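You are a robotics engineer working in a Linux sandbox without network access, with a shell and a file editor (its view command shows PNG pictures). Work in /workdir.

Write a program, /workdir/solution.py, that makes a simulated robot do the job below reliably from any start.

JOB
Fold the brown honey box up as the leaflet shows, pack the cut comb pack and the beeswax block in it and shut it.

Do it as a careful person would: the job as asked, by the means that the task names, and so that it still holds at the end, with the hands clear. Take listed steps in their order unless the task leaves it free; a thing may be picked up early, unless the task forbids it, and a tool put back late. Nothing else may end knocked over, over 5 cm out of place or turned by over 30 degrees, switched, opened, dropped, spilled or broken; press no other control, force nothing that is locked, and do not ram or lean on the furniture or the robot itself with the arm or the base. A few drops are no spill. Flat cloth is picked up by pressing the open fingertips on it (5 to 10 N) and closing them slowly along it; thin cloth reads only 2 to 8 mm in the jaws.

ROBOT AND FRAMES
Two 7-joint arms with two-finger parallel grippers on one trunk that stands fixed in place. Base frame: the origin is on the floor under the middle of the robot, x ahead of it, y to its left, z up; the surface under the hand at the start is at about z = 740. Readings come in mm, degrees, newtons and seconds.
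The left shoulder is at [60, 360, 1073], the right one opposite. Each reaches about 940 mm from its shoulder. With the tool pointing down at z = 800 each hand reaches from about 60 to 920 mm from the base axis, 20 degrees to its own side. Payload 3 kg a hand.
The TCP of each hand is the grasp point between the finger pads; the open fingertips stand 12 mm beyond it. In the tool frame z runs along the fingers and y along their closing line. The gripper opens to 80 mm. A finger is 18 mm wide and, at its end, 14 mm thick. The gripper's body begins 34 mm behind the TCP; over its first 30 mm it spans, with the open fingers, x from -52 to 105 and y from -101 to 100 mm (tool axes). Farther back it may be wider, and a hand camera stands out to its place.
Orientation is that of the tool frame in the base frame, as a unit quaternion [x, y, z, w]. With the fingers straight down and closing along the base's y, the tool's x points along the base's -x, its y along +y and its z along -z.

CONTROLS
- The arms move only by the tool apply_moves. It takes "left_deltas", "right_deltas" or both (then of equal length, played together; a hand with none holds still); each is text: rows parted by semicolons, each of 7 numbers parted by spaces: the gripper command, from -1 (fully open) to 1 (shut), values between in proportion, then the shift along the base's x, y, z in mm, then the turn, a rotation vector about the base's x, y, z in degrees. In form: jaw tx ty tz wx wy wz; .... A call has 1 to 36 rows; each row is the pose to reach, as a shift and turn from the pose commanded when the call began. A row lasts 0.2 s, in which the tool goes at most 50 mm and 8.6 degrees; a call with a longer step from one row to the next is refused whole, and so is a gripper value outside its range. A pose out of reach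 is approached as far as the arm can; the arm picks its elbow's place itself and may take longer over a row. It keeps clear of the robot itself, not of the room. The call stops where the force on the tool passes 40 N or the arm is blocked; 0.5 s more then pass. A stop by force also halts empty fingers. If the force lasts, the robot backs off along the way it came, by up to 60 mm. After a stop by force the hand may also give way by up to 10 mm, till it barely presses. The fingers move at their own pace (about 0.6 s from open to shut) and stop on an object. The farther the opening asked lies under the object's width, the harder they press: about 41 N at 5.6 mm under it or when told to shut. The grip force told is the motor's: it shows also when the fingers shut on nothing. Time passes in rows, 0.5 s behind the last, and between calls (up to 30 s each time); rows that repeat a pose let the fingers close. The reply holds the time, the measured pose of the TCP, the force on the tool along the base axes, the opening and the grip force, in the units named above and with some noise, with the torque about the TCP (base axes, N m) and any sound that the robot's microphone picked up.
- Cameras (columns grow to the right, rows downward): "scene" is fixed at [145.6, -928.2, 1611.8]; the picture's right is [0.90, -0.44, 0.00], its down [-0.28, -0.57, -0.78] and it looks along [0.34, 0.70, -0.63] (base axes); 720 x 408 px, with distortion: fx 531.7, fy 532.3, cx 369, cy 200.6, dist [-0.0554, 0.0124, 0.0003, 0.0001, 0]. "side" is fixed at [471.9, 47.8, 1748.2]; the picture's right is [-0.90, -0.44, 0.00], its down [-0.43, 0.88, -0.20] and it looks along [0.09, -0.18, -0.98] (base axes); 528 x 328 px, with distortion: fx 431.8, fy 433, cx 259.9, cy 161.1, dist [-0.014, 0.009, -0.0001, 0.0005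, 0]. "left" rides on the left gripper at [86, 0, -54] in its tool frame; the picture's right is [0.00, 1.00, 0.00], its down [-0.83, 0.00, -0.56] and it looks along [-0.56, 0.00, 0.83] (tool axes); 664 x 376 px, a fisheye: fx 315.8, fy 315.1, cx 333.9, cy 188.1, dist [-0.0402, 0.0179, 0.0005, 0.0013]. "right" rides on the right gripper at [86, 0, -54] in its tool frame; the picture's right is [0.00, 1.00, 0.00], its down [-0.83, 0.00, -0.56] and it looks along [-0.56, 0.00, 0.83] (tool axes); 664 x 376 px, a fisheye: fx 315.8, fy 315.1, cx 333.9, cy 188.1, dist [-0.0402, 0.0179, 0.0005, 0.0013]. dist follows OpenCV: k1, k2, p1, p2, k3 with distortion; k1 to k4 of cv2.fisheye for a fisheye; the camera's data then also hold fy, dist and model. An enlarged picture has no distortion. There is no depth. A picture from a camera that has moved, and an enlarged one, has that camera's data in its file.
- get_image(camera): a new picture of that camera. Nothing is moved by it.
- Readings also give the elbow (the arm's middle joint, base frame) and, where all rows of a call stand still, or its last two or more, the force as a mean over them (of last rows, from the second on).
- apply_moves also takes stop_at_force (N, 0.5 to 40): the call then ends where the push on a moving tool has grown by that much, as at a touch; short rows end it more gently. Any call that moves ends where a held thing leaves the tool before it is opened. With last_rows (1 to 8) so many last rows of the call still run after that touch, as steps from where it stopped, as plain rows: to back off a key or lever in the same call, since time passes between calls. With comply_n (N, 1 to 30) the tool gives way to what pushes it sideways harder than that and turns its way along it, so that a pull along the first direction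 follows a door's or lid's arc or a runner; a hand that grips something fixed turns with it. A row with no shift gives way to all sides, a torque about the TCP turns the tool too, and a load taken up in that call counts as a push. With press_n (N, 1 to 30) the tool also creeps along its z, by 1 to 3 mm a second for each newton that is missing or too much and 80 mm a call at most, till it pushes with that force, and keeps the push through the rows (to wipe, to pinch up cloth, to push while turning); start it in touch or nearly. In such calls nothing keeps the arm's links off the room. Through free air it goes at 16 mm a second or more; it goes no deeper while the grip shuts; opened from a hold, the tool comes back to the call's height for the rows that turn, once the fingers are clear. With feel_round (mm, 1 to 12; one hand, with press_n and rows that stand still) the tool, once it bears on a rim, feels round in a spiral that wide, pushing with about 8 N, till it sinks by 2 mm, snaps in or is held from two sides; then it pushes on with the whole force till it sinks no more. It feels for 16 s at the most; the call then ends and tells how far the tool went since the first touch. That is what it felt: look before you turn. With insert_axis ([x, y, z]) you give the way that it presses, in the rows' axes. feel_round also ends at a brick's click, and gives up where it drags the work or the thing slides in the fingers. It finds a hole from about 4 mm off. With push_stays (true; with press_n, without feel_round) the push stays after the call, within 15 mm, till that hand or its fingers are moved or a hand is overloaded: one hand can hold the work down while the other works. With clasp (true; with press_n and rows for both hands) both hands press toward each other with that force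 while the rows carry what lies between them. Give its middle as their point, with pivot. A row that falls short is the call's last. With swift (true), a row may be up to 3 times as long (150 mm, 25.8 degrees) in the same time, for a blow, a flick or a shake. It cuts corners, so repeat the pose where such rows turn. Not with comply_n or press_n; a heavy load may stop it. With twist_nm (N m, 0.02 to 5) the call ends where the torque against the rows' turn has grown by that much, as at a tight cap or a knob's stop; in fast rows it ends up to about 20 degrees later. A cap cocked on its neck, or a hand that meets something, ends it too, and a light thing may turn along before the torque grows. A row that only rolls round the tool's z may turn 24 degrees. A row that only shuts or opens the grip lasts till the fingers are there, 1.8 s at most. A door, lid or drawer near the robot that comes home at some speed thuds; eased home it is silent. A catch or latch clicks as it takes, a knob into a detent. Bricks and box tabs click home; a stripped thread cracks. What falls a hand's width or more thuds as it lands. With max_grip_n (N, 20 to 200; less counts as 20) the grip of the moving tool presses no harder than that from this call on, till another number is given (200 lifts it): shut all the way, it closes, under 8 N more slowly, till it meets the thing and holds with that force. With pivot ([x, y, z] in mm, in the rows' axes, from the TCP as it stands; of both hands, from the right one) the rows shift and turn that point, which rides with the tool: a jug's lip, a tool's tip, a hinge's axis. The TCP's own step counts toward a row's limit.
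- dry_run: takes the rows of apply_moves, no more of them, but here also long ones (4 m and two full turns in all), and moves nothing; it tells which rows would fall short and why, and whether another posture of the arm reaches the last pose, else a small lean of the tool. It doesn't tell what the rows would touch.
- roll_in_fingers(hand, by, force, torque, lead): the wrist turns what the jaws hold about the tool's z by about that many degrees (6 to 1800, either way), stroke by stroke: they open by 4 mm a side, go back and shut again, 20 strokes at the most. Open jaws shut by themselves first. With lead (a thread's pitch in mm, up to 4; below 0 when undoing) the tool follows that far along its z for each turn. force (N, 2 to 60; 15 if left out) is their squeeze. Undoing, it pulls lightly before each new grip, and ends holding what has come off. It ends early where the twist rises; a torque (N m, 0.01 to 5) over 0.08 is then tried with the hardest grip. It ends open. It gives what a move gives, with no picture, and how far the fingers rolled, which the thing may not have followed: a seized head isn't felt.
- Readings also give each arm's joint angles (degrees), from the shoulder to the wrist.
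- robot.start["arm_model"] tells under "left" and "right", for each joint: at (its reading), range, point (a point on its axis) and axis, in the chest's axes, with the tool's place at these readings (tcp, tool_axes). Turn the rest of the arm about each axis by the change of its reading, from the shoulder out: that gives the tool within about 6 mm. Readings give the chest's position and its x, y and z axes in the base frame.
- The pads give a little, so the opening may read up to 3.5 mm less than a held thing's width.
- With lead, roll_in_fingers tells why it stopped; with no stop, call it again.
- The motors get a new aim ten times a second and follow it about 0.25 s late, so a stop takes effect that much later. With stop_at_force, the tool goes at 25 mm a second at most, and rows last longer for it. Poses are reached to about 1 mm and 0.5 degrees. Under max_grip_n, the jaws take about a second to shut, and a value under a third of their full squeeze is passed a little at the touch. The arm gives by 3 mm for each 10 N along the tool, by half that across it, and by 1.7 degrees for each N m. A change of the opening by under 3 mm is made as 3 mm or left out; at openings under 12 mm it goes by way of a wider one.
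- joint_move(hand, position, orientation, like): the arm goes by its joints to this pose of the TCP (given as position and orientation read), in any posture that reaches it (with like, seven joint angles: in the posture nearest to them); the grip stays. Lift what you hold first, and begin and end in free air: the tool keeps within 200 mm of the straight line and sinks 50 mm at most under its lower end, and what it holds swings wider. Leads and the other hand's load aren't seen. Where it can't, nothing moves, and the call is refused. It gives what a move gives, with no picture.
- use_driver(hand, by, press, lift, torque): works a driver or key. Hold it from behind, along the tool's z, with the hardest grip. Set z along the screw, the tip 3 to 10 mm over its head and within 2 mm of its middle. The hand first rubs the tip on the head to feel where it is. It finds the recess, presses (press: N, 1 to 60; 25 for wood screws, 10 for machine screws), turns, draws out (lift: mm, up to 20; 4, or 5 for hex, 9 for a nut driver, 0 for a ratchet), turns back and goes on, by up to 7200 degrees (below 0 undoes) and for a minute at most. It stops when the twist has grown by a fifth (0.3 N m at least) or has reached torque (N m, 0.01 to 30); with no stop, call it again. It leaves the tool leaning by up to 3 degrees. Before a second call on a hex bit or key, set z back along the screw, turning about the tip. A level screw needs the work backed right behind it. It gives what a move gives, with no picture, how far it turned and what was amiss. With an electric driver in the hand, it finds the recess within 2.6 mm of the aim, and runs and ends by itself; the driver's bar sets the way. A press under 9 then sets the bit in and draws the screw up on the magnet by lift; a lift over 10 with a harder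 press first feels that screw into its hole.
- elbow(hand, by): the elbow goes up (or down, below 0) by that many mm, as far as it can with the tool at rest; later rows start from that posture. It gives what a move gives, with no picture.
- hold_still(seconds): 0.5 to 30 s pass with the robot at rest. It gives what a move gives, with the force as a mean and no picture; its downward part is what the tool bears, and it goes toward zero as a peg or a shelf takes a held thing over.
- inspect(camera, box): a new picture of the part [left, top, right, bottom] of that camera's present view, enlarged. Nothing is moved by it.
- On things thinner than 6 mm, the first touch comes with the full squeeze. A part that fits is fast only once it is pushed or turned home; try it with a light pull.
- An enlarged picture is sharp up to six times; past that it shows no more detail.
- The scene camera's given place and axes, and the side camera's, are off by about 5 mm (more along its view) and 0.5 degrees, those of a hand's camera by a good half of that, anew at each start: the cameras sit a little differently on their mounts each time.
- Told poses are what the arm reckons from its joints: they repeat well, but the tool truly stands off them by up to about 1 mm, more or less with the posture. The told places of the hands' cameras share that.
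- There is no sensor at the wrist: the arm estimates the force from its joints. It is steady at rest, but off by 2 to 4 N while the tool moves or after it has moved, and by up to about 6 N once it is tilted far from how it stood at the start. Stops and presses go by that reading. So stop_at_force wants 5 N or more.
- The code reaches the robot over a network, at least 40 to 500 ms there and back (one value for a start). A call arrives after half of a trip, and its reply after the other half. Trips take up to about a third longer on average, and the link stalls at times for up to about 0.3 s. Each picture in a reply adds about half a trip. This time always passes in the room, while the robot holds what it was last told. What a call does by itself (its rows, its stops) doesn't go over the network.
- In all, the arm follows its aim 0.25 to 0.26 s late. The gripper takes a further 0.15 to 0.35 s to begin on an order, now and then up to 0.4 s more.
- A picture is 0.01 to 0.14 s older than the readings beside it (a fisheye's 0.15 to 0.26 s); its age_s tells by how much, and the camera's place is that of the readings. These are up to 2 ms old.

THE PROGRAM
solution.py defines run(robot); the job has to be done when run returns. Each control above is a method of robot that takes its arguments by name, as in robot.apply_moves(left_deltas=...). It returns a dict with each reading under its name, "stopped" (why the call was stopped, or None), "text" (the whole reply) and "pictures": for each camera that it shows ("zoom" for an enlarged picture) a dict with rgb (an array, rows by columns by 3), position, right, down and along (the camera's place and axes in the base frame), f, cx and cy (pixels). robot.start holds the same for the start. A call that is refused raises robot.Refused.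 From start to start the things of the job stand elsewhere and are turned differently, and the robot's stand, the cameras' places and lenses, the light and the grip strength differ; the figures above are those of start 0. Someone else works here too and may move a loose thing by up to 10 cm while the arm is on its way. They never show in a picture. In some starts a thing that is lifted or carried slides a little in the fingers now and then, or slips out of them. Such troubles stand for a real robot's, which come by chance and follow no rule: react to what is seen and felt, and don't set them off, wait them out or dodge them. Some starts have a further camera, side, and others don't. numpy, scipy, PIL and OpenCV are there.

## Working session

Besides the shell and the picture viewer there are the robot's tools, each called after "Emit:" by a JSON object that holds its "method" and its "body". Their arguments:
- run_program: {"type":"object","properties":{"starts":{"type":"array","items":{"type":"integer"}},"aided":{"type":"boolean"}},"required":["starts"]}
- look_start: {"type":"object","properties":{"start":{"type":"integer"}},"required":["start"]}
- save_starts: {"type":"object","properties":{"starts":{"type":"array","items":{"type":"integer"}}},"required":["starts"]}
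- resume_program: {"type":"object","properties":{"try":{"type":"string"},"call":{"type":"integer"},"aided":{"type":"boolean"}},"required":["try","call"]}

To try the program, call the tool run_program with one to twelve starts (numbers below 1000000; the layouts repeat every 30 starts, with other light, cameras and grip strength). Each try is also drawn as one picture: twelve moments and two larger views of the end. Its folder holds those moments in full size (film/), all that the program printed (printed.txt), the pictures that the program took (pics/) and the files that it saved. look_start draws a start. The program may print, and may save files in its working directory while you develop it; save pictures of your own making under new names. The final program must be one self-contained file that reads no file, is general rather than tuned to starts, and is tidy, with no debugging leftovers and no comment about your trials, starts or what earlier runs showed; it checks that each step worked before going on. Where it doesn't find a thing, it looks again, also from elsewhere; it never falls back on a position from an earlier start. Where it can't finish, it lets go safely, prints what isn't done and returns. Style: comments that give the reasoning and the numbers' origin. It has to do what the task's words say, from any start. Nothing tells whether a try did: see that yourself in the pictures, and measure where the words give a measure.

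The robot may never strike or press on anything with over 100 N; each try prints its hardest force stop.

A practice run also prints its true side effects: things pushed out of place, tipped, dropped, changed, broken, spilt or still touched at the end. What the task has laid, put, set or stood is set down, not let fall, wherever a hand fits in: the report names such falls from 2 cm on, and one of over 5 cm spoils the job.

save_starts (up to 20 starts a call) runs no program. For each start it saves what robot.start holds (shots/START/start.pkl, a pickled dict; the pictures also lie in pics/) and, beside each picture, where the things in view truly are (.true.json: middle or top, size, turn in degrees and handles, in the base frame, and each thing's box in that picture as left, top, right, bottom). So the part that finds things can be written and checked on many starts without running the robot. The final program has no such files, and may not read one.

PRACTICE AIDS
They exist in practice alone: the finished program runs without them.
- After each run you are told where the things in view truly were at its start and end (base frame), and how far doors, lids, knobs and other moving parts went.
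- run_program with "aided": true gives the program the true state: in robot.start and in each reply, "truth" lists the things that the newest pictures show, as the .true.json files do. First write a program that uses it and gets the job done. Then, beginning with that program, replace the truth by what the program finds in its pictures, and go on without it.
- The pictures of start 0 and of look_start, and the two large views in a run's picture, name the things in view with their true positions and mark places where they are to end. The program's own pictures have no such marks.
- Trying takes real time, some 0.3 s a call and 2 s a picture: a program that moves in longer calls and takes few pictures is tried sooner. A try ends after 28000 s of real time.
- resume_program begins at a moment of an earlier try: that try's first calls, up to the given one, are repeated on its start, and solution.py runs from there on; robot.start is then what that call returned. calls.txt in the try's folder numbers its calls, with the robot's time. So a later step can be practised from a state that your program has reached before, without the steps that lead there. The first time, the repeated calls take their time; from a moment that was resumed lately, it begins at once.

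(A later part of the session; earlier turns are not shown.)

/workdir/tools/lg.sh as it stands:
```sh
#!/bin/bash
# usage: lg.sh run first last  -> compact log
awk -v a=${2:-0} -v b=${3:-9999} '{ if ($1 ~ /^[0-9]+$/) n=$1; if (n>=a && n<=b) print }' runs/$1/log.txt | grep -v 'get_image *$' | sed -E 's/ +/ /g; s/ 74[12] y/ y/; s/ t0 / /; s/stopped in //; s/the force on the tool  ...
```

```bash
cd /workdir && tools/lg.sh 046_start0 58 260 170 | grep -v 'withdraw\|hold_still\|view:476\|stroke:763\|bite:727'
```

```text
 58 115.0 bring_blank:826 box 515 -39 y-77.0 L(-506.6 -21.6 229.9)(-488.7 56.4 230.1) g80.0 f0.1 F(1 3 1) 
 SEE 513.7 -37.7 y-77.4 err(-1.5 -1.0 -0.3) ag 0.99 True
 62 122.5 bite:728 box 515 -39 y-77.1 R(122.5 -2.0 0.7)(55.1 -1.8 2.5) g67.4 f0.1 F(1 -3 8) 
 63 123.9 bite:730 box 515 -36 y-77.4 R(118.8 -1.6 0.7)(64.8 -1.3 2.5) g54.0 f1.7 F(0 -1 7) rs=1 
 64 125.2 bite:730 box 514 -33 y-77.5 R(119.2 -0.7 1.2)(70.5 -0.9 2.6) g48.7 f0.0 F(2 -0 8) 
 65 126.4 bite:730 box 514 -30 y-77.8 R(120.2 -0.7 1.4)(74.7 -1.1 2.8) g45.6 f0.0 F(2 0 3) rfe=1 STOP row 1 (right hand):  at 40 N 
 SEE 512.6 -27.6 y-77.8 err(-1.6 -1.1 -0.3) rs=21/1 ag 0.95 True
 72 142.9 bite:728 box 514 -29 y-77.5 R(120.9 -1.2 1.6)(41.1 -0.9 2.6) g79.8 f0.0 F(2 -2 8) 
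 73 144.3 bite:730 box 514 -24 y-77.8 R(118.6 -1.4 1.9)(53.9 -1.5 2.5) g64.7 f0.0 F(3 -2 7) 
 74 145.8 bite:730 box 513 -22 y-77.9 R(118.6 -1.2 1.9)(58.1 -1.4 2.5) g60.5 f0.1 F(4 -2 8) rfe=0 
 75 147.4 bite:730 box 513 -20 y-77.9 R(118.7 -1.5 2.1)(62.2 -1.7 2.5) g56.5 f0.1 F(3 -2 7) 
 76 149.2 bite:733 box 513 -20 y-77.9 R(118.6 -1.3 0.9)(62.1 -1.6 2.3) g56.5 f0.1 F(7 -8 25) rs=0 
 77 155.0 bite:735 box 513 -20 y-77.9 R(117.9 -0.7 1.0)(62.7 -0.7 2.2) g55.2 f18.2 F(5 -6 24) 
 78 159.2 stroke:756 box 513 -12 y-77.4 R(107.9 -2.4 27.6)(71.3 -1.8 7.4) g41.8 f0.0 F(8 -1 19) fw=1 
 80 167.2 stroke:761 box 510 -10 y-77.8 R(130.0 -0.6 27.3)(72.1 -0.7 21.1) g58.2 f0.0 F(2 -1 1) 
 SEE 508.8 -8.2 y-77.8 err(-2.0 -0.8 0.0) rs=20/0 ag 0.95 True
 84 173.0 bite:728 box 510 -10 y-77.5 R(119.8 -0.1 1.6)(40.0 -0.1 2.6) g79.8 f0.0 F(4 -2 7) 
 85 174.2 bite:730 box 509 -4 y-77.9 R(118.7 0.8 1.8)(53.6 0.9 2.6) g65.1 f1.1 F(3 -0 6) rs=1 fw=0 
 86 175.7 bite:730 box 509 -2 y-77.9 R(118.8 0.1 1.8)(57.7 0.3 2.6) g61.1 f0.5 F(4 0 8) 
 87 177.2 bite:730 box 509 0 y-77.8 R(119.0 -0.9 1.8)(61.9 -0.6 2.4) g57.1 f0.0 F(5 -1 7) 
 88 179.1 bite:733 box 509 0 y-77.8 R(118.6 -0.8 0.9)(61.5 -0.7 2.3) g57.1 f0.0 F(6 -5 23) rs=0 
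 89 181.4 bite:735 box 509 0 y-77.8 R(118.0 -0.5 0.8)(62.8 -0.4 2.2) g55.2 f16.4 F(8 -7 24) 
 90 185.6 stroke:756 box 507 10 y-77.9 R(108.2 0.6 27.8)(73.5 0.9 8.0) g39.9 f0.1 F(6 -1 18) rs=2 
 92 192.8 stroke:761 box 504 12 y-77.4 R(133.3 0.0 27.2)(75.4 0.2 20.9) g58.2 f0.1 F(1 -2 -0) rbe=1 
 SEE 503.2 12.7 y-77.4 err(-0.8 -0.6 -0.0) rs=22/2 ag 0.92 True
 96 198.7 bite:728 box 504 12 y-77.4 R(121.0 -0.4 1.6)(41.2 -0.1 2.6) g79.8 f0.1 F(2 -3 8) 
 97 199.9 bite:730 box 503 17 y-77.5 R(118.7 0.2 2.1)(53.0 0.2 2.7) g65.7 f3.7 F(2 -2 6) rs=3 
 98 201.7 bite:733 box 503 17 y-77.5 R(118.7 0.3 0.5)(53.0 0.1 2.1) g65.7 f4.3 F(4 -8 23) rs=2 
 99 203.6 bite:735 box 504 17 y-77.1 R(117.8 -1.0 0.2)(54.2 -0.6 2.1) g63.6 f12.7 F(6 -8 24) rs=1 
100 207.7 stroke:756 box 502 29 y-76.7 R(112.0 -0.9 26.1)(67.9 -0.0 6.5) g48.3 f0.1 F(9 -2 17) rs=2 rbe=0 fw=1 
102 214.9 stroke:761 box 499 31 y-76.4 R(136.3 -2.1 25.0)(69.5 -1.0 20.3) g67.0 f0.1 F(1 -1 0) ls=1 
 SEE 498.5 31.5 y-76.4 err(-0.6 -0.4 0.0) rs=23/2 ag 0.92 True
106 220.8 bite:728 box 500 31 y-76.3 R(120.8 -0.9 1.4)(41.0 -0.7 2.4) g79.8 f0.1 F(2 -2 7) 
107 222.0 bite:730 box 499 37 y-76.5 R(118.8 -0.5 1.9)(55.0 -0.6 2.5) g63.8 f0.2 F(2 -2 6) fw=0 
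108 223.5 bite:730 box 499 39 y-76.7 R(119.1 -0.7 2.0)(59.5 -1.0 2.4) g59.6 f0.0 F(3 -3 8) rs=3 
109 225.0 bite:730 box 498 40 y-76.7 R(118.8 0.2 1.6)(61.9 -0.1 2.4) g56.9 f1.7 F(4 -2 8) 
110 226.8 bite:733 box 498 40 y-76.4 R(118.6 -0.1 0.6)(61.7 -0.1 2.2) g56.9 f1.3 F(6 -7 23) rs=2 
111 228.7 bite:735 box 498 40 y-76.4 R(118.1 0.2 0.7)(63.0 0.2 2.3) g55.2 f16.2 F(7 -9 25) 
112 233.3 stroke:756 box 496 53 y-76.7 R(112.0 0.8 24.9)(76.5 0.7 7.1) g39.7 f0.0 F(6 -0 16) 
114 240.5 stroke:761 box 493 55 y-76.7 R(136.8 0.5 25.2)(78.4 0.2 20.7) g58.6 f0.0 F(2 -2 0) 
 SEE 492.6 55.5 y-76.4 err(-0.5 -0.3 0.3) rs=22/2 ag 0.89 True
118 246.3 bite:728 box 493 55 y-76.7 R(121.5 1.4 1.7)(42.1 1.1 2.7) g79.4 f0.1 F(4 -3 7) 
119 247.7 bite:730 box 493 60 y-76.5 R(117.8 -0.1 1.7)(53.3 -0.2 2.5) g64.5 f0.2 F(2 -2 7) rs=3 
120 249.3 bite:730 box 492 62 y-76.7 R(118.6 0.7 1.8)(58.1 0.4 2.6) g60.5 f0.0 F(3 -2 7) rs=4 
121 250.8 bite:730 box 492 64 y-76.7 R(118.4 0.3 2.0)(62.0 0.0 2.6) g56.5 f0.0 F(3 -2 6) 
122 252.6 bite:733 box 492 64 y-76.5 R(118.4 0.0 0.4)(61.9 -0.0 2.0) g56.5 f0.0 F(4 -9 24) rs=3 
123 255.2 bite:735 box 492 64 y-76.4 R(117.6 0.3 0.6)(62.8 0.3 2.0) g54.8 f17.5 F(5 -7 24) 
124 259.4 stroke:756 box 491 73 y-76.4 R(109.5 0.0 27.2)(73.0 0.3 7.6) g41.4 f0.1 F(8 -1 18) ls=0 rs=5 fw=1 
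126 266.7 stroke:761 box 488 75 y-76.0 R(132.5 -1.1 26.9)(75.0 -0.4 20.8) g57.8 f0.0 F(1 -0 -0) ls=1 fw=0 
 SEE 487.6 75.0 y-75.8 err(-0.1 -0.4 0.2) rs=25/5 ag 0.95 True
 SEE 486.4 75.2 y-75.8 err(-0.6 -1.5 0.1) rs=4/5 ag 0.99 True
 SEE 487.2 75.7 y-75.9 err(-0.9 -0.6 0.0) rs=3/5 ag 1.00 True
137 286.9 bite:728 box 488 75 y-76.0 R(123.1 0.3 0.8)(56.5 0.1 2.4) g66.6 f0.1 F(4 -2 8) 
138 288.4 bite:730 box 488 78 y-76.0 R(118.6 -0.3 1.3)(65.9 -0.6 2.5) g52.7 f0.7 F(2 -1 8) ls=0 
139 289.9 bite:730 box 488 80 y-76.3 R(119.0 -0.4 1.3)(70.3 -0.9 2.5) g48.7 f0.6 F(3 -2 9) 
140 291.4 bite:730 box 487 81 y-75.7 R(118.3 -0.8 1.5)(73.4 -0.8 2.5) g44.9 f0.2 F(3 -3 9) 
141 293.2 bite:733 box 487 82 y-76.0 R(118.6 0.5 0.5)(73.7 0.2 2.1) g44.9 f0.3 F(5 -7 24) rs=4 
142 295.2 bite:735 box 487 82 y-75.7 R(117.8 0.1 0.4)(74.8 0.2 2.1) g43.0 f16.6 F(6 -7 26) 
143 298.0 stroke:756 box 487 83 y-75.7 R(112.6 0.4 21.7)(75.9 0.7 6.4) g39.7 f11.4 F(9 -3 23) rs=34 
145 302.1 stroke:761 box 485 84 y-75.7 R(124.6 -0.1 25.6)(77.9 0.3 20.9) g47.0 f0.0 F(1 0 -0) rs=13 
 SEE 484.8 85.0 y-75.6 err(-1.0 0.0 0.1) rs=25/13 ag 0.96 True
149 308.0 bite:728 box 485 85 y-75.7 R(120.8 0.9 1.8)(41.0 0.8 2.6) g79.8 f0.1 F(3 -3 8) 
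150 309.4 bite:730 box 485 89 y-75.6 R(117.4 -0.5 1.8)(53.6 -0.5 2.4) g63.8 f0.2 F(2 -1 6) ls=1 
151 310.8 bite:730 box 484 91 y-75.6 R(117.5 0.3 2.0)(57.9 0.2 2.4) g59.6 f0.0 F(3 -2 6) rs=14 
152 312.2 bite:730 box 484 93 y-75.6 R(117.3 -0.3 1.7)(61.4 -0.3 2.3) g55.9 f0.6 F(3 -1 8) rs=13 
153 314.0 bite:733 box 484 93 y-75.5 R(117.2 0.0 0.5)(61.3 -0.2 2.1) g55.9 f0.5 F(5 -8 23) rs=12 
154 316.1 bite:735 box 484 94 y-75.5 R(117.5 -0.0 0.7)(63.2 -0.0 2.1) g54.4 f16.3 F(5 -6 23) 
155 319.9 stroke:756 box 484 98 y-75.3 R(107.1 -0.1 26.0)(68.0 0.3 7.4) g43.3 f5.6 F(9 0 21) rs=52 
157 327.1 stroke:761 box 481 99 y-74.8 R(126.6 -1.5 23.2)(68.7 -0.8 20.5) g58.0 f0.1 F(2 -1 1) lbe=1 rs=26 
 SEE 479.9 100.5 y-75.0 err(-1.8 -0.7 -0.1) rs=31/26 ag 1.03 True
161 332.9 bite:728 box 481 100 y-75.3 R(117.5 0.5 1.9)(41.9 0.0 2.5) g75.6 f0.2 F(3 -2 7) 
162 334.3 bite:730 box 480 104 y-74.9 R(114.9 -0.3 2.0)(53.2 -0.3 2.6) g61.7 f0.7 F(2 0 6) 
163 335.5 bite:730 box 480 106 y-74.8 R(114.7 -0.6 1.7)(56.9 -0.5 2.5) g57.8 f0.1 F(4 -1 7) 
164 337.0 bite:730 box 479 107 y-74.9 R(114.5 0.2 2.1)(60.7 0.3 2.5) g53.8 f0.1 F(3 -0 6) rs=27 
165 338.8 bite:733 box 479 108 y-74.9 R(115.1 0.3 1.0)(61.3 0.3 2.2) g53.8 f0.0 F(8 -4 22) rs=25 
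166 340.4 bite:735 box 480 108 y-74.8 R(113.9 -0.5 1.4)(62.7 -0.2 2.4) g51.2 f13.5 F(9 -6 23) rs=26 
167 344.1 stroke:756 box 479 111 y-74.6 R(103.3 -0.1 22.3)(66.5 0.3 7.0) g39.9 f6.8 F(10 -1 21) rs=63 
169 351.1 stroke:761 box 476 115 y-74.2 R(124.2 -1.8 25.3)(69.7 -1.1 21.2) g54.6 f0.0 F(1 -1 0) ls=0 lbe=0 rs=26 
 SEE 475.0 116.1 y-74.4 err(-1.3 -0.7 -0.2) rs=32/26 ag 1.01 True
173 357.0 bite:728 box 476 116 y-74.5 R(117.6 0.2 1.8)(42.0 0.2 2.6) g75.6 f0.0 F(2 -3 7) 
174 358.4 bite:730 box 475 120 y-74.6 R(114.8 0.8 2.0)(53.3 0.7 2.6) g61.5 f0.2 F(2 -2 6) rs=27 
175 359.8 bite:730 box 475 121 y-74.5 R(114.0 -0.3 1.8)(56.5 -0.2 2.6) g57.5 f0.1 F(2 -0 6) rs=28 
176 361.2 bite:730 box 474 123 y-74.6 R(114.1 0.5 2.3)(60.6 0.4 2.7) g53.5 f0.0 F(3 -2 6) rs=29 
177 363.1 bite:733 box 475 123 y-74.5 R(113.5 -0.1 0.9)(60.4 -0.2 2.1) g53.1 f0.1 F(6 -6 22) 
178 364.3 bite:735 box 475 122 y-74.5 R(107.4 0.7 1.3)(60.4 0.5 2.3) g47.0 f0.1 F(3 -5 21) rs=32 
179 368.2 stroke:756 box 476 121 y-74.5 R(92.2 -0.3 19.5)(60.7 -0.3 6.4) g34.2 f0.2 F(4 -2 15) rs=77 
181 373.3 stroke:761 box 476 124 y-74.2 R(98.9 -0.4 22.5)(60.6 -0.1 7.2) g41.2 f0.1 F(2 -1 5) ls=1 rs=69 STOP row 3 (right hand):  at 40 N 
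 SEE 473.6 133.6 y-75.2 err(-0.7 -0.2 0.1) rs=46/43 ag 0.93 True
187 389.0 clamp_side:790 box 474 133 y-75.3 R(117.6 -1.2 8.2)(37.6 -1.3 7.8) g80.0 f0.1 F(1 -1 0) 
188 390.6 clamp_side:791 box 474 133 y-75.3 R(117.3 -1.2 3.1)(37.3 -1.3 2.7) g80.0 f0.1 F(1 -1 1) 
189 395.7 clamp_side:792 box 475 131 y-74.9 R(77.1 -2.5 3.1)(74.4 -2.5 3.1) g2.7 f20.2 F(2 -2 7) ls=1 rs=90 
190 400.7 act:821 box 532 -44 y0.0 R(77.6 -1.0 2.7)(74.9 -1.0 2.7) g2.7 f20.4 F(-1 -2 1) 
191 402.8 act:822 box 530 -44 y0.0 R(118.3 -1.1 3.2)(38.3 -0.9 2.6) g80.0 f0.1 F(-0 -2 1) rs=51 
 SEE 527.9 -41.2 y-0.1 err(-2.1 2.8 -0.1) rs=53/51 ag 0.96 True
194 409.3 hold_down:574 box 530 -44 y0.0 L(-42.2 132.0 5.8)(37.8 132.1 6.2) g80.0 f0.1 F(0 -2 1) 
195 411.9 hold_down:575 box 530 -44 y0.0 L(-41.8 131.4 2.9)(38.2 131.6 3.1) g80.0 f0.0 F(-6 3 21) 
196 415.5 act:852 box 530 -44 y0.0 R(115.3 2.6 10.6)(55.2 2.6 10.0) g60.1 f0.0 F(-0 -2 1) 
197 422.1 act:853 box 530 -44 y-0.4 R(47.7 2.5 23.5)(-13.6 2.3 21.3) g61.3 f5.5 F(10 -2 16) lbe=1 rs=143 rfe=-11 rbe=-11 
199 431.8 act:856 box 530 -44 y-0.4 R(93.2 2.7 68.7)(33.1 2.1 68.1) g60.1 f0.0 F(-0 -2 -0) rs=88 rfe=-15 rbe=-15 
200 433.0 lift_off:578 box 529 -44 y-0.5 L(-42.4 131.3 54.8)(37.6 131.8 54.8) g80.0 f0.0 F(1 -1 0) 
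201 435.5 act:858 box 529 -44 y-0.5 L(-152.1 371.1 229.7)(-72.1 371.7 229.9) g80.0 f0.0 F(1 -1 -2) 
 SEE 527.1 -42.6 y-0.4 err(-1.9 1.4 0.1) rs=88/88 rfe=-0/-15 rbe=0/-15 ag 0.94 True
 SEE 527.1 -42.6 y-0.4 err(-1.9 1.4 0.1) rs=88/88 rfe=-0/-15 rbe=0/-15 ag 0.72 0.72 False
209 450.5 overview:481 box 529 -44 y-0.5 L(-71.7 342.1 300.6)(8.3 342.9 300.6) g80.0 f0.2 F(1 -2 -2) R(12.3 -256.0 298.4)(-67.7 -256.5 297.8) g80.0 f0.1 F(-1 -1 1) 
 SEE 527.8 -43.0 y-0.4 err(-1.2 1.0 0.1) rs=88/88 rfe=-0/-15 rbe=0/-15 ls=2/1 ag 0.89 True
212 453.6 look:540 box 529 -44 y-0.5 L(-152.1 371.7 230.6)(-72.2 372.5 230.6) g80.0 f0.1 F(1 -1 -0) R(-67.9 -286.7 228.6)(-147.9 -287.3 227.8) g80.0 f0.0 F(0 -0 0) 
214 458.7 bite:728 box 529 -44 y-0.5 R(-58.6 0.6 2.7)(-125.4 0.8 0.5) g66.8 f0.1 F(-3 -5 12) 
215 460.1 bite:730 box 529 -44 y-0.5 R(-64.2 0.6 2.7)(-118.6 0.8 0.5) g54.4 f6.2 F(-2 -4 11) ls=0 
216 461.9 bite:733 box 529 -44 y-0.4 R(-64.3 0.8 2.4)(-118.6 1.1 0.4) g54.4 f5.8 F(-4 -10 33) 
217 463.7 bite:735 box 529 -44 y-0.4 R(-65.7 1.2 2.4)(-118.4 1.2 0.4) g52.7 f18.6 F(-7 -9 33) 
218 466.5 stroke:756 box 530 -43 y-0.5 R(-66.5 0.7 5.1)(-114.4 0.6 20.7) g50.4 f16.1 F(-9 -6 28) ls=28 
220 469.1 stroke:761 box 534 -43 y-0.4 R(-65.7 1.3 6.9)(-123.0 1.4 25.2) g60.1 f0.0 F(-1 -2 5) ls=10 rs=87 fw=1 STOP row 3 (right hand):  at 40 N 
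 SEE 535.8 -41.7 y-0.0 err(-3.2 0.3 -0.4) rs=87/87 rfe=-0/-15 rbe=0/-15 ls=28/10 ag 0.88 True
227 485.1 bite:728 box 539 -41 y0.4 R(-45.8 -0.4 2.6)(-122.2 -0.1 1.3) g76.4 f0.1 F(-4 -5 13) 
228 486.5 bite:730 box 542 -41 y0.4 R(-54.4 0.3 2.7)(-118.7 0.7 1.9) g64.3 f7.2 F(-3 -4 14) ls=11 fw=1 
229 488.3 bite:733 box 542 -41 y0.4 R(-54.3 0.3 2.5)(-118.8 0.8 0.5) g64.5 f8.0 F(-6 -8 32) ls=9 
230 494.1 bite:735 box 542 -41 y0.0 R(-54.1 0.4 2.5)(-118.1 0.5 0.6) g64.0 f20.3 F(-5 -7 31) 
231 497.7 stroke:756 box 558 -39 y1.1 R(-72.7 1.7 6.9)(-121.7 2.2 21.7) g51.2 f1.7 F(-5 -3 13) ls=15 fw=0 STOP row 14 (right hand):  at 42 N (the readin
 SEE 558.4 -38.0 y1.0 err(-2.6 0.1 -0.4) rs=88/87 rfe=-0/-15 rbe=0/-15 ls=23/15 ag 0.82 True
238 513.5 bite:728 box 561 -38 y1.1 R(-43.9 -0.3 3.0)(-123.3 0.1 2.0) g79.4 f0.0 F(-2 -2 8) 
239 515.1 bite:730 box 563 -38 y0.7 R(-52.6 -0.1 2.9)(-117.9 -0.2 1.9) g65.3 f4.6 F(-1 -2 9) ls=16 
240 516.9 bite:733 box 563 -38 y0.7 R(-52.5 0.0 2.5)(-118.0 0.1 0.5) g65.5 f4.8 F(-3 -7 26) ls=15 
241 519.0 bite:735 box 563 -38 y0.7 R(-54.6 0.0 2.5)(-117.1 -0.1 0.7) g62.6 f12.4 F(-5 -6 25) 
242 523.5 stroke:756 box 566 -37 y0.4 R(-57.8 0.2 8.0)(-103.3 -0.5 28.2) g49.8 f9.6 F(-8 -3 26) ls=60 
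244 530.8 stroke:761 box 567 -38 y0.5 R(-58.8 -1.1 20.7)(-124.5 -1.5 25.3) g65.9 f0.2 F(-1 -1 -1) ls=25 fw=1 
 SEE 565.1 -37.3 y0.5 err(-1.9 0.7 0.0) rs=88/87 rfe=-0/-15 rbe=0/-15 ls=30/25 ag 0.89 True
248 536.5 bite:728 box 567 -38 y0.5 R(-44.9 0.2 2.7)(-120.5 0.4 1.7) g75.6 f0.0 F(-2 -4 8) 
249 537.9 bite:730 box 569 -38 y0.7 R(-53.5 0.7 2.7)(-115.0 1.1 1.9) g61.5 f0.1 F(-2 -3 9) ls=28 fw=0 
250 539.4 bite:730 box 569 -38 y0.7 R(-54.6 0.6 2.9)(-112.4 1.2 2.1) g57.8 f0.2 F(0 -3 9) ls=30 
251 540.9 bite:730 box 568 -38 y0.7 R(-55.9 0.0 2.7)(-109.6 0.2 2.1) g53.8 f0.5 F(-0 -3 8) ls=32 
252 542.7 bite:733 box 568 -38 y0.5 R(-55.9 -0.0 2.3)(-109.0 0.3 0.7) g53.1 f0.1 F(-6 -9 28) 
253 544.1 bite:735 box 567 -37 y0.5 R(-55.7 -0.8 2.4)(-103.2 -0.7 1.0) g47.5 f1.0 F(0 -7 25) ls=35 
254 545.4 stroke:756 box 567 -37 y0.4 R(-57.5 -0.4 3.1)(-99.1 -0.2 2.9) g41.6 f1.0 F(0 -0 0) ls=43 fw=1 STOP row 3 (right hand):  at 40 N 
 SEE 572.7 -35.5 y0.7 err(-2.3 1.5 -0.1) rs=88/87 rfe=-0/-15 rbe=0/-15 ls=36/32 ag 0.85 True
260 558.0 clamp_side:790 box 575 -37 y0.7 R(-41.4 1.4 7.6)(-121.2 1.2 8.4) g79.8 f0.1 F(-1 -1 1) 
```

```bash
cd /workdir && tools/lg.sh 046_start0 260 360 190 | grep -v 'withdraw\|hold_still\|view:476\|stroke:763\|bite:727'
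```

```text
260 558.0 clamp_side:790 box 575 -37 y0.7 R(-41.4 1.4 7.6)(-121.2 1.2 8.4) g79.8 f0.1 F(-1 -1 1) 
261 559.6 clamp_side:791 box 575 -37 y0.7 R(-41.1 1.5 3.0)(-120.9 1.3 3.8) g79.8 f0.5 F(-1 -1 2) 
262 564.9 clamp_side:792 box 571 -36 y1.1 R(-75.6 1.0 4.2)(-78.3 1.0 4.2) g2.7 f20.8 F(-1 -2 1) ls=90 rs=86 
263 566.9 act:842 box 574 -36 y1.4 R(-40.1 0.7 3.4)(-119.7 2.0 4.0) g79.6 f0.1 F(0 -1 0) ls=47 
 SEE 571.4 -34.5 y1.2 err(-2.6 1.5 -0.2) rs=88/86 rfe=-0/-15 rbe=0/-15 ls=49/47 ag 0.92 True
266 573.4 hold_down:574 box 574 -36 y1.4 L(-42.0 130.6 6.4)(38.0 130.7 6.6) g80.0 f0.0 F(3 -1 1) 
267 576.0 hold_down:575 box 574 -36 y1.4 L(-41.3 130.7 2.9)(38.7 130.7 3.1) g80.0 f0.1 F(-2 2 17) 
268 577.6 act:852 box 574 -36 y1.4 R(-61.9 1.5 11.1)(-121.5 1.4 11.7) g59.6 f0.0 F(-0 -1 1) 
269 584.2 act:853 box 576 -36 y1.8 R(9.3 1.5 20.9)(-51.3 1.6 22.7) g60.7 f4.5 F(-10 -6 16) ls=142 lbe=-8 lfe=-8 
271 593.9 act:856 box 576 -36 y1.8 R(-41.5 1.5 69.7)(-101.1 1.9 70.3) g59.6 f0.0 F(-1 -0 0) ls=86 lbe=-10 lfe=-10 
272 595.8 lift_off:578 box 576 -36 y1.8 L(-42.9 130.6 54.4)(37.1 130.1 54.6) g80.0 f0.1 F(-0 -0 -0) 
273 598.4 act:858 box 576 -36 y1.8 L(-184.1 370.1 230.5)(-104.1 367.4 230.7) g80.0 f0.0 F(1 -2 0) 
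 SEE 573.6 -35.0 y1.7 err(-2.4 1.0 -0.1) rs=88/86 rfe=-0/-15 rbe=0/-15 ls=86/86 lfe=1/-10 lbe=0/-10 ag 0.88 True
276 604.4 act:874 box 576 -36 y1.8 R(-2.7 -147.0 109.7)(-2.2 -67.4 110.9) g79.6 f0.0 F(-1 -2 0) 
278 608.2 bite:728 box 576 -36 y1.8 R(-2.4 -157.7 0.4)(-2.5 -78.1 3.0) g79.6 f0.0 F(-3 -1 7) 
279 609.6 bite:730 box 576 -34 y2.1 R(-3.0 -151.6 0.8)(-2.7 -88.6 2.8) g63.0 f1.6 F(-1 -1 7) 
280 611.1 bite:730 box 576 -32 y2.1 R(-3.4 -151.7 0.9)(-3.1 -92.9 2.7) g58.8 f0.0 F(-1 -2 6) 
281 612.6 bite:730 box 575 -29 y1.8 R(-1.6 -152.1 0.7)(-1.6 -97.2 2.8) g55.0 f0.2 F(-1 -4 8) 
282 614.4 bite:733 box 575 -29 y1.8 R(-1.5 -152.2 0.5)(-1.5 -97.2 2.5) g55.0 f0.5 F(-9 -6 29) 
283 620.2 bite:735 box 576 -29 y2.1 R(-3.3 -151.7 0.5)(-2.8 -98.2 2.5) g53.5 f18.2 F(-9 -7 29) wt=1 
284 625.3 stroke:756 box 576 -28 y2.5 R(-3.5 -137.8 32.2)(-2.8 -99.0 9.2) g45.1 f12.0 F(-5 -9 25) wt=7 iw=43 
286 632.5 stroke:761 box 575 -25 y2.1 R(-3.3 -156.1 38.7)(-2.8 -101.6 24.1) g56.5 f0.1 F(-2 -1 -0) wt=1 iw=21 
 SEE 572.6 -25.0 y1.9 err(-2.4 0.1 -0.2) iw=25/21 rs=87/86 rfe=-0/-15 rbe=0/-15 ls=86/86 lfe=1/-10 lbe=0/-10 ag 0.85 True
290 640.9 hold_down:574 box 575 -25 y2.1 L(-41.7 129.3 6.4)(38.3 128.8 6.6) g80.0 f0.1 F(3 -2 1) 
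291 643.5 hold_down:575 box 575 -25 y2.1 L(-41.8 129.2 3.0)(38.2 128.7 3.2) g80.0 f0.2 F(-4 3 19) 
292 646.4 act:904 box 575 -26 y2.1 R(112.8 -108.8 16.6)(112.8 -108.8 16.6) g0.0 f30.5 F(-1 -0 1) 
293 654.9 act:905 box 575 -25 y2.1 R(35.3 -36.5 15.8)(35.3 -36.5 15.8) g0.0 f29.9 F(-0 -1 3) rfe=145 
295 662.2 act:908 box 575 -25 y1.8 R(13.6 -41.8 64.6)(13.6 -41.8 64.6) g0.0 f30.5 F(0 0 -1) rs=78 rfe=85 
296 664.6 act:904 box 575 -25 y1.8 R(-118.7 -110.1 15.3)(-118.7 -110.1 15.3) g0.0 f29.8 F(-1 -0 -0) 
297 669.8 act:905 box 594 -6 y7.8 t1 R(-82.6 -90.9 19.0)(-88.1 -90.2 19.0) g5.5 f0.1 F(-1 -2 0) ls=94 lfe=27 rbe=-14 llw=1 bw=1 fw=-2 rlw=1 STOP row 22 (right hand):  at 40 N (the readin
 SEE 592.8 -3.9 y8.2 err(-2.0 1.4 0.0) iw=22/21 rs=93/85 rfe=17/85 rbe=0/-14 ls=86/86 lfe=125/22 lbe=0/-10 ag 0.81 True
305 688.5 hold_down:574 box 595 -5 y8.2 L(-41.4 131.1 6.8)(38.6 131.2 6.4) g80.0 f0.1 F(1 -1 -0) 
306 691.1 hold_down:575 box 595 -5 y8.2 L(-41.1 131.0 3.1)(38.7 131.2 3.1) g79.8 f0.1 F(-5 1 19) 
307 694.1 act:904 box 595 -5 y8.2 R(113.9 -107.9 16.2)(113.9 -107.9 16.2) g0.0 f32.1 F(0 -1 0) 
308 702.0 act:905 box 595 -5 y8.2 R(36.5 -34.9 16.6)(36.5 -34.9 16.6) g0.0 f32.2 F(-2 -3 2) rs=83 rfe=144 
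310 709.2 act:908 box 595 -5 y8.2 R(14.0 -40.4 65.1)(14.0 -40.4 65.1) g0.0 f31.7 F(-1 -1 0) rs=78 rfe=85 
311 710.4 lift_off:578 box 595 -5 y8.2 L(-42.2 131.5 54.7)(37.8 131.6 54.5) g80.0 f0.2 F(0 -1 0) 
312 712.8 act:911 box 595 -5 y8.2 L(-165.1 361.5 229.3)(-85.9 350.2 229.1) g80.0 f0.1 F(3 -3 -0) 
 SEE 592.9 -4.0 y8.3 err(-1.9 1.3 0.1) iw=23/21 rs=79/78 rfe=83/85 rbe=0/-14 ls=86/86 lfe=22/22 lbe=0/-10 ag 0.98 True
315 718.2 hold_down:574 box 595 -5 y8.2 L(-41.4 131.1 6.4)(38.6 131.2 6.4) g80.0 f0.1 F(-1 -2 2) 
316 720.8 hold_down:575 box 596 -5 y8.2 L(-41.9 131.3 3.2)(38.1 131.3 3.4) g80.0 f0.1 F(-3 3 21) 
317 723.8 act:904 box 596 -5 y8.2 R(-119.7 -108.7 16.4)(-119.7 -108.7 16.4) g0.0 f31.3 F(-2 -1 1) 
318 731.7 act:905 box 597 -5 y8.5 R(-43.5 -34.3 16.7)(-43.5 -34.3 16.7) g0.0 f31.8 F(-1 -1 1) ls=80 lfe=150 
320 738.9 act:908 box 597 -5 y8.5 R(-21.2 -40.3 65.2)(-21.2 -40.3 65.2) g0.0 f31.6 F(1 -2 -1) ls=76 lfe=87 
321 740.2 lift_off:578 box 596 -5 y8.2 L(-42.7 131.8 54.1)(37.3 131.9 54.1) g80.0 f0.0 F(1 -2 0) lfe=86 
322 742.9 act:911 box 596 -5 y8.2 L(-165.9 361.9 229.7)(-86.7 350.8 229.7) g80.0 f0.1 F(1 -2 -1) 
 SEE 594.2 -4.5 y8.3 err(-1.8 0.7 0.1) iw=23/21 rs=79/78 rfe=83/85 rbe=0/-14 ls=76/76 lfe=84/86 lbe=0/-10 ag 0.97 True
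325 748.0 hold_down:574 box 596 -5 y8.2 L(-42.1 222.5 5.2)(37.9 222.5 4.8) g80.0 f0.0 F(0 -0 -0) 
326 750.6 hold_down:575 box 597 -5 y8.5 L(-41.1 223.1 3.1)(38.7 222.7 3.1) g79.8 f0.2 F(-6 2 21) 
327 753.6 act:904 box 597 -5 y8.5 R(113.2 103.6 16.6)(113.2 103.6 16.6) g0.0 f30.5 F(-0 -2 1) 
328 760.1 act:905 box 597 -5 y8.5 R(39.1 42.1 16.5)(39.1 42.1 16.5) g0.0 f30.3 F(-2 -1 2) rs=85 rbe=144 
330 767.3 act:908 box 597 -5 y8.5 R(17.1 48.2 65.0)(17.1 48.2 65.0) g0.0 f31.1 F(-1 -1 1) rs=81 rbe=83 
331 769.1 act:904 box 597 -5 y8.5 R(-77.7 87.5 65.8)(-77.7 87.5 65.8) g0.0 f30.1 F(0 -1 0) right hand out of reach, approached as far as the arm can: row 5 (row 5: the arm would meet the oth
 SEE 594.5 -4.7 y8.3 err(-2.4 0.7 0.0) iw=22/21 rs=82/81 rfe=83/85 rbe=80/83 ls=76/76 lfe=84/86 lbe=-12/-10 ag 1.01 True
339 789.3 hold_down:574 box 597 -5 y8.2 L(-42.5 223.2 5.5)(37.5 223.1 5.3) g80.0 f0.0 F(2 -3 -2) 
340 791.9 hold_down:575 box 597 -6 y8.2 L(-41.5 223.7 3.1)(38.5 223.4 3.3) g80.0 f0.0 F(-4 -0 19) 
341 794.1 act:904 box 597 -6 y8.2 R(-84.8 73.1 106.1)(-84.8 73.1 106.1) g0.0 f32.3 F(-1 -1 0) right hand out of reach, approached as far as the arm can: row 7 (row 7: the arm would meet the 
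 SEE 594.8 -4.6 y8.3 err(-2.0 1.7 0.1) iw=22/21 rs=82/81 rfe=83/85 rbe=80/83 ls=76/76 lfe=84/86 lbe=-12/-10 ag 1.00 True
349 815.9 hold_down:574 box 597 -6 y8.2 L(-42.2 223.6 5.6)(37.8 223.5 5.4) g80.0 f0.1 F(1 -3 0) 
350 818.5 hold_down:575 box 597 -6 y8.2 L(-41.5 223.4 3.1)(38.5 223.3 3.1) g80.0 f0.1 F(-7 1 22) 
351 821.5 act:904 box 597 -6 y8.2 R(-83.6 72.2 106.3)(-83.6 72.2 106.3) g0.0 f31.8 F(-2 -0 -0) right hand out of reach, approached as far as the arm can: row 7 (row 7: the arm would meet the
 SEE 595.0 -4.1 y8.3 err(-1.7 2.1 0.1) iw=21/21 rs=82/81 rfe=83/85 rbe=81/83 ls=76/76 lfe=84/86 lbe=-12/-10 ag 1.01 True
```

View /workdir/runs/046_start0/film.png

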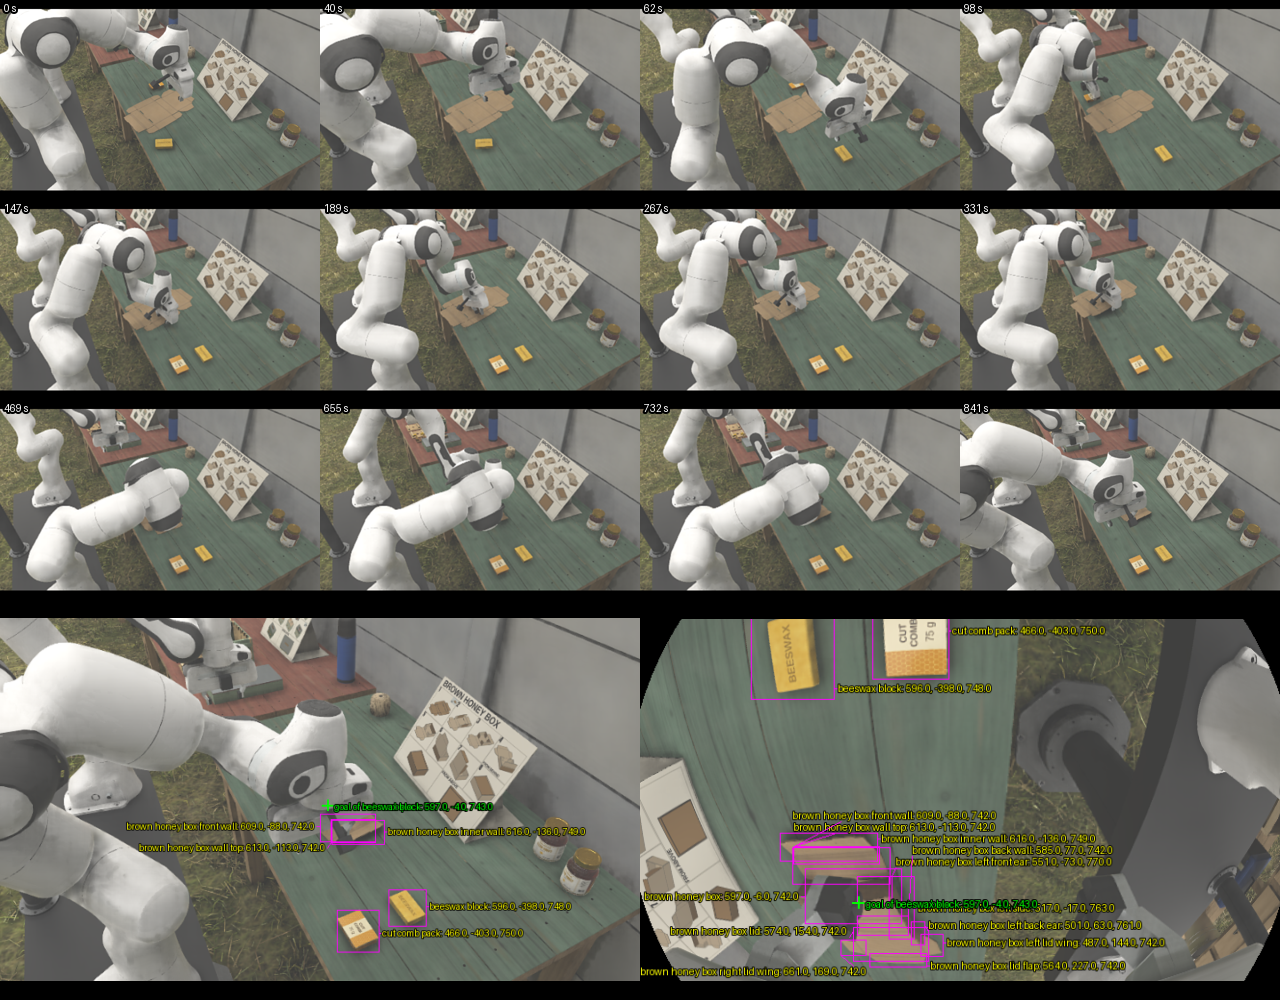

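```bash
cd /workdir && ls exp runs | tr '\n' ' '; echo; cat st1.py st2.py | cut -c1-220
```

```text
exp: e1.py e10.py e11.py e12.py e13.py e14.py e15.py e16.py e17.py e18.py e19.py e2.py e20.py e21.py e22.py e23.py e24.py e25.py e26.py e27.py e3.py e4.py e5.py e6.py e7.py e8.py e9.py  runs: 003_start6 004_start5 005_start5 006_start5 007_start5 008_start5 009_start5 010_start5 011_start5 012_start5 013_start5 014_start5 015_start5 016_start5 017_start5 018_start5 019_start5 020_start5 021_start5 022_start5 023_start5 024_start5 025_start5 026_start5 027_start5 028_start5 029_start5 030_start5 031_start5 032_start5 033_start5 034_start5 035_start5 036_start5 037_start5 038_start5 039_start5 040_start5 041_start5 042_start5 043_start13 043_start16 043_start8 044_start13 044_start16 045_start13 045_start16 045_start8 046_start0 046_start13 046_start16 046_start5 
HOME={'left':([430,330,980],frame(-UP,[0,1,0])),'right':([430,-330,980],frame(-UP,[0,-1,0]))}
SG={'left':1,'right':-1}
def yawed(az): c,s_=cs(az); return frame(-UP,[c,s_,0])
def wrap(a,m=360): return (a+m/2)%m-m/2
def tb(b):
    t=b.truth['brown honey box']; return t
def carry(b,h,name,to):
    for k in range(3):
        t=b.truth[name]; c=np.array(t['centre'],float); out=90*SG[h]
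        az=out+wrap(t['yaw']-out+SG[h]*-30,180)+SG[h]*30; R=yawed(az); z=740+t['size'][2]-11+TIP
        p=np.r_[c[:2],z]; b.go(h,(np.r_[c[:2],900],R,-1),(p+50*UP,R)); b.pic('side')
        if np.linalg.norm(b.truth[name]['centre']-c)>3: print('moved'); continue
        b.go(h,(p,R),mm=10); b.go(h,(p,R,1),max_grip_n=20); print(name,'gap',b.gap(h))
        if b.gap(h)>30: break
        b.go(h,(p+100*UP,R,-1))
    R2=yawed(out); q=np.r_[to,z]
    b.go(h,(p+90*UP,R),(q+90*UP,R2),(q+6*UP,R2)); b.go(h,(q,R2),mm=1.5); b.go(h,(q,R2,-1),max_grip_n=200); b.go(h,(q+150*UP,R2),HOME[h])
def hover(b,h,B,X,Y,z=12,g=80):
    return (B.p(X,Y,z+TIP),B.hand(90*SG[h]),J(g))
def press(b,h,B,X,Y,n=22,g=80):
    b.go(h,hover(b,h,B,X,Y,6,g)); b.go(h,hover(b,h,B,X,Y,2.5-n/3.3,g),mm=1.3)
def ang(b,*names): return ' '.join('%s %.0f'%(k,b.truth[k]['now']) for k in names if k in b.truth)
def boxat(b,B): t=tb(b); return '[box %s yaw %.0f tilt %.0f]'%(B.loc(t['centre']),t['yaw'],t['tilt'])
def roll_of(b,h,C): return np.degrees(np.arcsin(abs((b.pose(h)[1][:,1])@C.u)*0+(b.pose(h)[1][:,1]@UP)*np.sign(b.pose(h)[1][:,1]@C.u)))
def bite(b,h,C,d,th0,Z=-8):
    """returns jaw ask, true d and roll"""
    g=C.L*cs(th0)[0]+1.5*cs(th0)[1]+d-14; G0=min(80,g+8); D=d+(G0-g)/2
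    f0=-np.degrees(1.45/G0) if th0<1 else -0.5
    z=max(22,b.cmd[h][0][2]-740-TIP); b.go(h,(np.r_[b.cmd[h][0][:2],740+TIP+z],b.cmd[h][1]),C.pose(f0,G0,D,z)); b.go(h,C.pose(f0,G0,D,7)); b.go(h,C.pose(f0,G0,D,0.3),mm=1.2)
    for k in range(3):
        ask=g-6-4*k; b.go(h,C.pose(f0,G0,D,0.3,ask))
        if b.last[h+'_finger_force']>2.5: break
    b.go(h,C.pose(f0,G0,D,Z,ask),mm=2); ask=min(ask-3.1,b.gap(h)-5.5); b.go(h,C.pose(f0,G0,D,Z,ask)); f1=b.last[h+'_finger_force']
    g1=b.gap(h); d1=d+g1-g; mid=C.H+(G0/2+14-D)*C.u; C.H=mid-(g1/2+14-d1)*C.u
    print('bite f %.0f dg %.1f k%d'%(f1,g1-g,k),end=' ')
    return ask,d1,f0,g1
def sink(f,Z=-8): return Z-1.5*min(1,max(f,0)/6)
def stroke1(b,h,C,d,name,top=17):
    ask,d1,f0,g1=bite(b,h,C,d,0)
    b.go(h,*[C.pose(f,g1,d1,sink(f),ask) for f in np.linspace(f0,top,13)[1:]])
    f2=b.last[h+'_finger_force']; a=ang(b,name)
    b.go(h,*[C.pose(f,g1,d1,sink(f),ask) for f in np.linspace(top,5,5)[1:]],C.pose(5,g1,d1,-2,ask),C.pose(5,g1,d1,7,ask))
    print('s1 f %.0f'%f2,a,'->',ang(b,name),'Herr %.1f'%((b.truth[name]['pivot']-C.H)@C.u))
    return f2>1.5
def stroke2(b,h,C,d,th0,th1,name,phi=31):
    ask,d1,f0,g1=bite(b,h,C,d,th0)
    c=C.L*cs(th0)[1]-1; ths=np.linspace(th0,th1,int((th1-th0)/3)+2); S=[C.solve(th,c,d1,phi) for th in ths]
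    b.go(h,*[C.pose(f,g,d1,sink(f)+np.interp(t,[30,60],[0,2.5]),min(ask,g-5.5)) for (f,g),t in zip(S,ths)])
    f2=b.last[h+'_finger_force']; a=ang(b,name); g2=b.gap(h); e='%.1f'%((b.truth[name]['pivot']-C.H)@C.u)
    b.note(b.r.hold_still(seconds=3))
    p,R=b.cmd[h]; b.go(h,(p+10*UP,R),(p+20*UP,R),mm=3)
    print('s2 f %.1f g %.1f'%(f2,g2-S[-1][1]),a,'->',ang(b,name), 'Herr',e,'%.1f'%((b.truth[name]['pivot']-C.H)@C.u))
    return f2
def clamp(b,h,C,name):
    P=lambda z,j=-1:(C.H+2*C.u+(z+TIP)*UP,C.R0,j)
    b.go(h,(b.cmd[h][0]+5*UP+10*C.u,b.cmd[h][1],-1),P(30),P(9),deg=6); b.go(h,P(3.8),mm=1.5)
    b.go(h,P(3.8,1),P(3.8,1),max_grip_n=20); print('clamp %.1f'%b.gap(h),ang(b,name),b.force(h))
    assert b.gap(h)<6
def curl_up(b,h,C,d,name,d0=28):
    b.go(h,C.pose(0,70,d0,60))
    for k in range(3):
        if stroke1(b,h,C,d0,name): break
    stroke2(b,h,C,d,8,68,name); clamp(b,h,C,name)
def overbend(b,h,C,name,B,over=142,wait=5,r=35,g=80):
    def P(th,dz=0):
        c_,s_=cs(th); tip=C.H+(r*c_+1.5*s_)*C.u+(1.5+r*s_-1.5*c_+dz)*UP
        return (tip-g/2*C.u+TIP*UP,C.R0,J(g))
    Q=lambda x,z:(C.H+(x-g/2)*C.u+(z+TIP)*UP,C.R0,J(g))
    p,R=b.cmd[h]; b.go(h,(p,R,-1),max_grip_n=200); b.go(h,Q(40,12),Q(28,20),Q(15,29),Q(2,r),mm=5)
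    b.go(h,*[P(th) for th in np.linspace(92,over,16)],deg=4); a=ang(b,name); F=b.force(h); b.note(b.r.hold_still(seconds=wait))
    b.go(h,*[P(th) for th in np.linspace(over,92,6)],Q(20,r),Q(20,70),mm=8); print('over',a,F,'->',ang(b,name),boxat(b,B))
def sideC(B,sx,cam=-1,Y=0): return Curl(B.p(sx*76.5,Y,0),B.d(sx,0,0),B.d(0,cam,0),43)
def sname(sx): return ('right' if sx>0 else 'left')+' side'
def shift(b,B,G,sx,cam=-1,Y=0):
    h='right'; turn=wrap(G.yaw-B.yaw); p=b.cmd[h][0]; B=Box(p-B.d(sx*76.5,Y,0),B.yaw)
    path=[]
    for t in np.linspace(0,1,int(abs(turn)/5+np.linalg.norm(G.c-B.c)/25)+2)[1:]:
        M=Box(B.c*(1-t)+G.c*t,B.yaw+t*turn); path.append((M.p(sx*76.5,Y,4.5+TIP),M.hand(90*cam)))
    b.go(h,*path); print('moved',b.force(h),boxat(b,G))
def ear(b,h,B,sx,sy,over=145,wait=4,fine=False):
    name=('right' if sx>0 else 'left')+(' back ear' if sy>0 else ' front ear')
    R=B.hand(90*SG[h]); z=16; L=56 if sy<0 else 49
    def P(x,y,zz=z): return (B.p(sx*x,sy*y,zz+TIP),R,1)
    def A(th):
        c,s_=cs(th); hx=np.interp(th,[0,90,150],[82,80,83]); r=np.interp(th,[0,60,90,90.1,120],[L-14,L-12,L-12,L-28,L-16])
        return P(hx-r*s_+1.5*c+(20 if th<=90 else -20),58.3+r*c+1.5*s_+9.5)
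    y0=58.3+L-14+9.5
    b.go(h,P(116,y0,62),P(116,y0),mm=25)
    path=[A(t) for t in (0,15,30,45,60,75,90,90.1,105,120,(120+over)/2,over)]
    if fine:
        for w in path: b.go(h,w,mm=5)
    else: b.go(h,*path,mm=5)
    a=ang(b,name,name.split()[0]+' side')
    b.note(b.r.hold_still(seconds=wait))
    p=b.cmd[h][0]; q=p+B.d(-sx*22,sy*6,0)
    b.go(h,(q,R),(q+46*UP,R),mm=10); print('ear',a,'->',ang(b,name,name.split()[0]+' side'),boxat(b,B))
G=Box([460,-45],0)
def setup(b):
    b.go2([(*HOME['left'],-1)],[(*HOME['right'],-1)]); b.pic('side')
    carry(b,'left','cut comb pack',[420,450]); carry(b,'right','beeswax block',[420,-450])
    b.pic('side'); B=truebox(b); C=sideC(B,1); curl_up(b,'right',C,44,'right side'); b.go('right',(b.cmd['right'][0]+60*UP,C.R0,-1))
    shift(b,truebox(b),G,1)
def stroke(b,h,C,d,th1,names,phi=31,hold=3):
    b.go(h,C.pose(0,70,d,70))
    ask,d1,f0,g1=bite(b,h,C,d,0); k=g1-ask
    ths=np.linspace(0,th1,int(th1/2.5)+2)[1:]; S=[C.solve(th,0,d1,phi) for th in ths]
    b.go(h,*[C.pose(f+f0*max(0,1-f/5),g,d1,sink(f)+np.interp(t,[30,60],[0,2.5]),ask if g-5.5>ask-2 and t<25 else min(ask,g-5.5)) for (f,g),t in zip(S,ths)])
    f2=b.last[h+'_finger_force']; a=ang(b,*names); g2=b.gap(h)
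    b.note(b.r.hold_still(seconds=hold))
    p,R=b.cmd[h]; b.go(h,(p+10*UP,R),(p+20*UP,R),mm=3); b.go(h,(p+30*UP+12*C.u,R,-1),(p+70*UP+15*C.u,C.R0))
    print('st f %.1f g %.1f'%(f2,g2-S[-1][1]),a,'->',ang(b,*names))
    return f2>1.5
FW=('front wall','wall top','inner wall')
def prelift(b):
    B=truebox(b); C=Curl(B.p(0,-108,0),B.d(0,-1,0),B.d(-1,0,0),45)
    stroke(b,'right',C,38,58,FW); print(boxat(b,B))
def ears(b):
    B=truebox(b)
    press(b,'left',B,0,130,28)
    for sx in (1,-1): ear(b,'right',B,sx,-1)
    b.go('left',hover(b,'left',B,0,130,20),hover(b,'left',B,0,222,20)); press(b,'left',B,0,222,28)
    for sx in (1,-1): ear(b,'right',B,sx,1)
    b.go('left',hover(b,'left',B,0,222,70))
def pass1(b,fine=True):
    B=truebox(b)
    def P(y,z,lean,X=0):
        R=B.hand(-90,lean); return (at(B.p(X,y,z),R,[-9,0,TIP]),R,1)
    b.go('right',P(-60,90,0),P(-170,70,10),P(-170,12,14),mm=25)
    R=B.hand(90,12); H=lambda z:(at(B.p(0,42,z),R,[0,0,TIP]),R,J(50))
    b.go('left',H(80),H(12),mm=25); b.go('left',H(-4),mm=1.3)
    path=[P(-155,10,14),P(-143,16,14),P(-130,30,16),P(-112,48,20),P(-90,58,22),P(-62,63,22),P(-42,62,22),P(-28,55,20),P(-20,46,18)]
    if fine:
        for w in path: b.go('right',w,mm=5)
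    else: b.go('right',*path,mm=5)
    b.note(b.r.hold_still(seconds=6)); print('p1',ang(b,*FW))
    b.go('right',P(-35,70,20),P(-80,90,20),P(-120,100,10),mm=8); print('->',ang(b,*FW),boxat(b,B))
    b.go('left',H(80))
def pinch_pose(B,by,bz,tau,g,X=0,ask=None,az=180,lean=0):
    # b = lower edge of the inner finger's pad
    R=rot(B.d(1,0,0),tau)@B.hand(az,lean); c,s_=cs(tau)
    mid=B.p(X,by-g/2*c,bz-g/2*s_)
    return (at(mid,R,[0,0,TIP]),R,J(g if ask is None else ask))
def pass2(b,fine=True):
    B=truebox(b); P=lambda *a,**k:pinch_pose(B,*a,**k)
    b.go2([hover(b,'left',B,0,160,60)],[P(-110,130,0,40)]); press(b,'left',B,0,160,28)
    b.go('right',P(-105,66,30,40))
    path=[P(-70,68,30,40),P(-50,68,30,40),P(-35,66,30,40),P(-27,61,28,40),P(-24,51,22,40),P(-24,42,17,40),P(-25,33,13,40),P(-30,25,8,34),P(-36,19,5,28),P(-45,14,2,19),P(-52,12,0,12)]
    for w in path: b.go('right',w,mm=4)
    b.go('right',P(-53,12,0,10,ask=0),max_grip_n=30); print('pinch',b.gap('right'),ang(b,*FW))
    b.go('right',P(-43,12,0,30),max_grip_n=200); print('->',b.angles())
    b.go('right',P(-43,90,0,30)); b.go('left',hover(b,'left',B,0,160,60))
```

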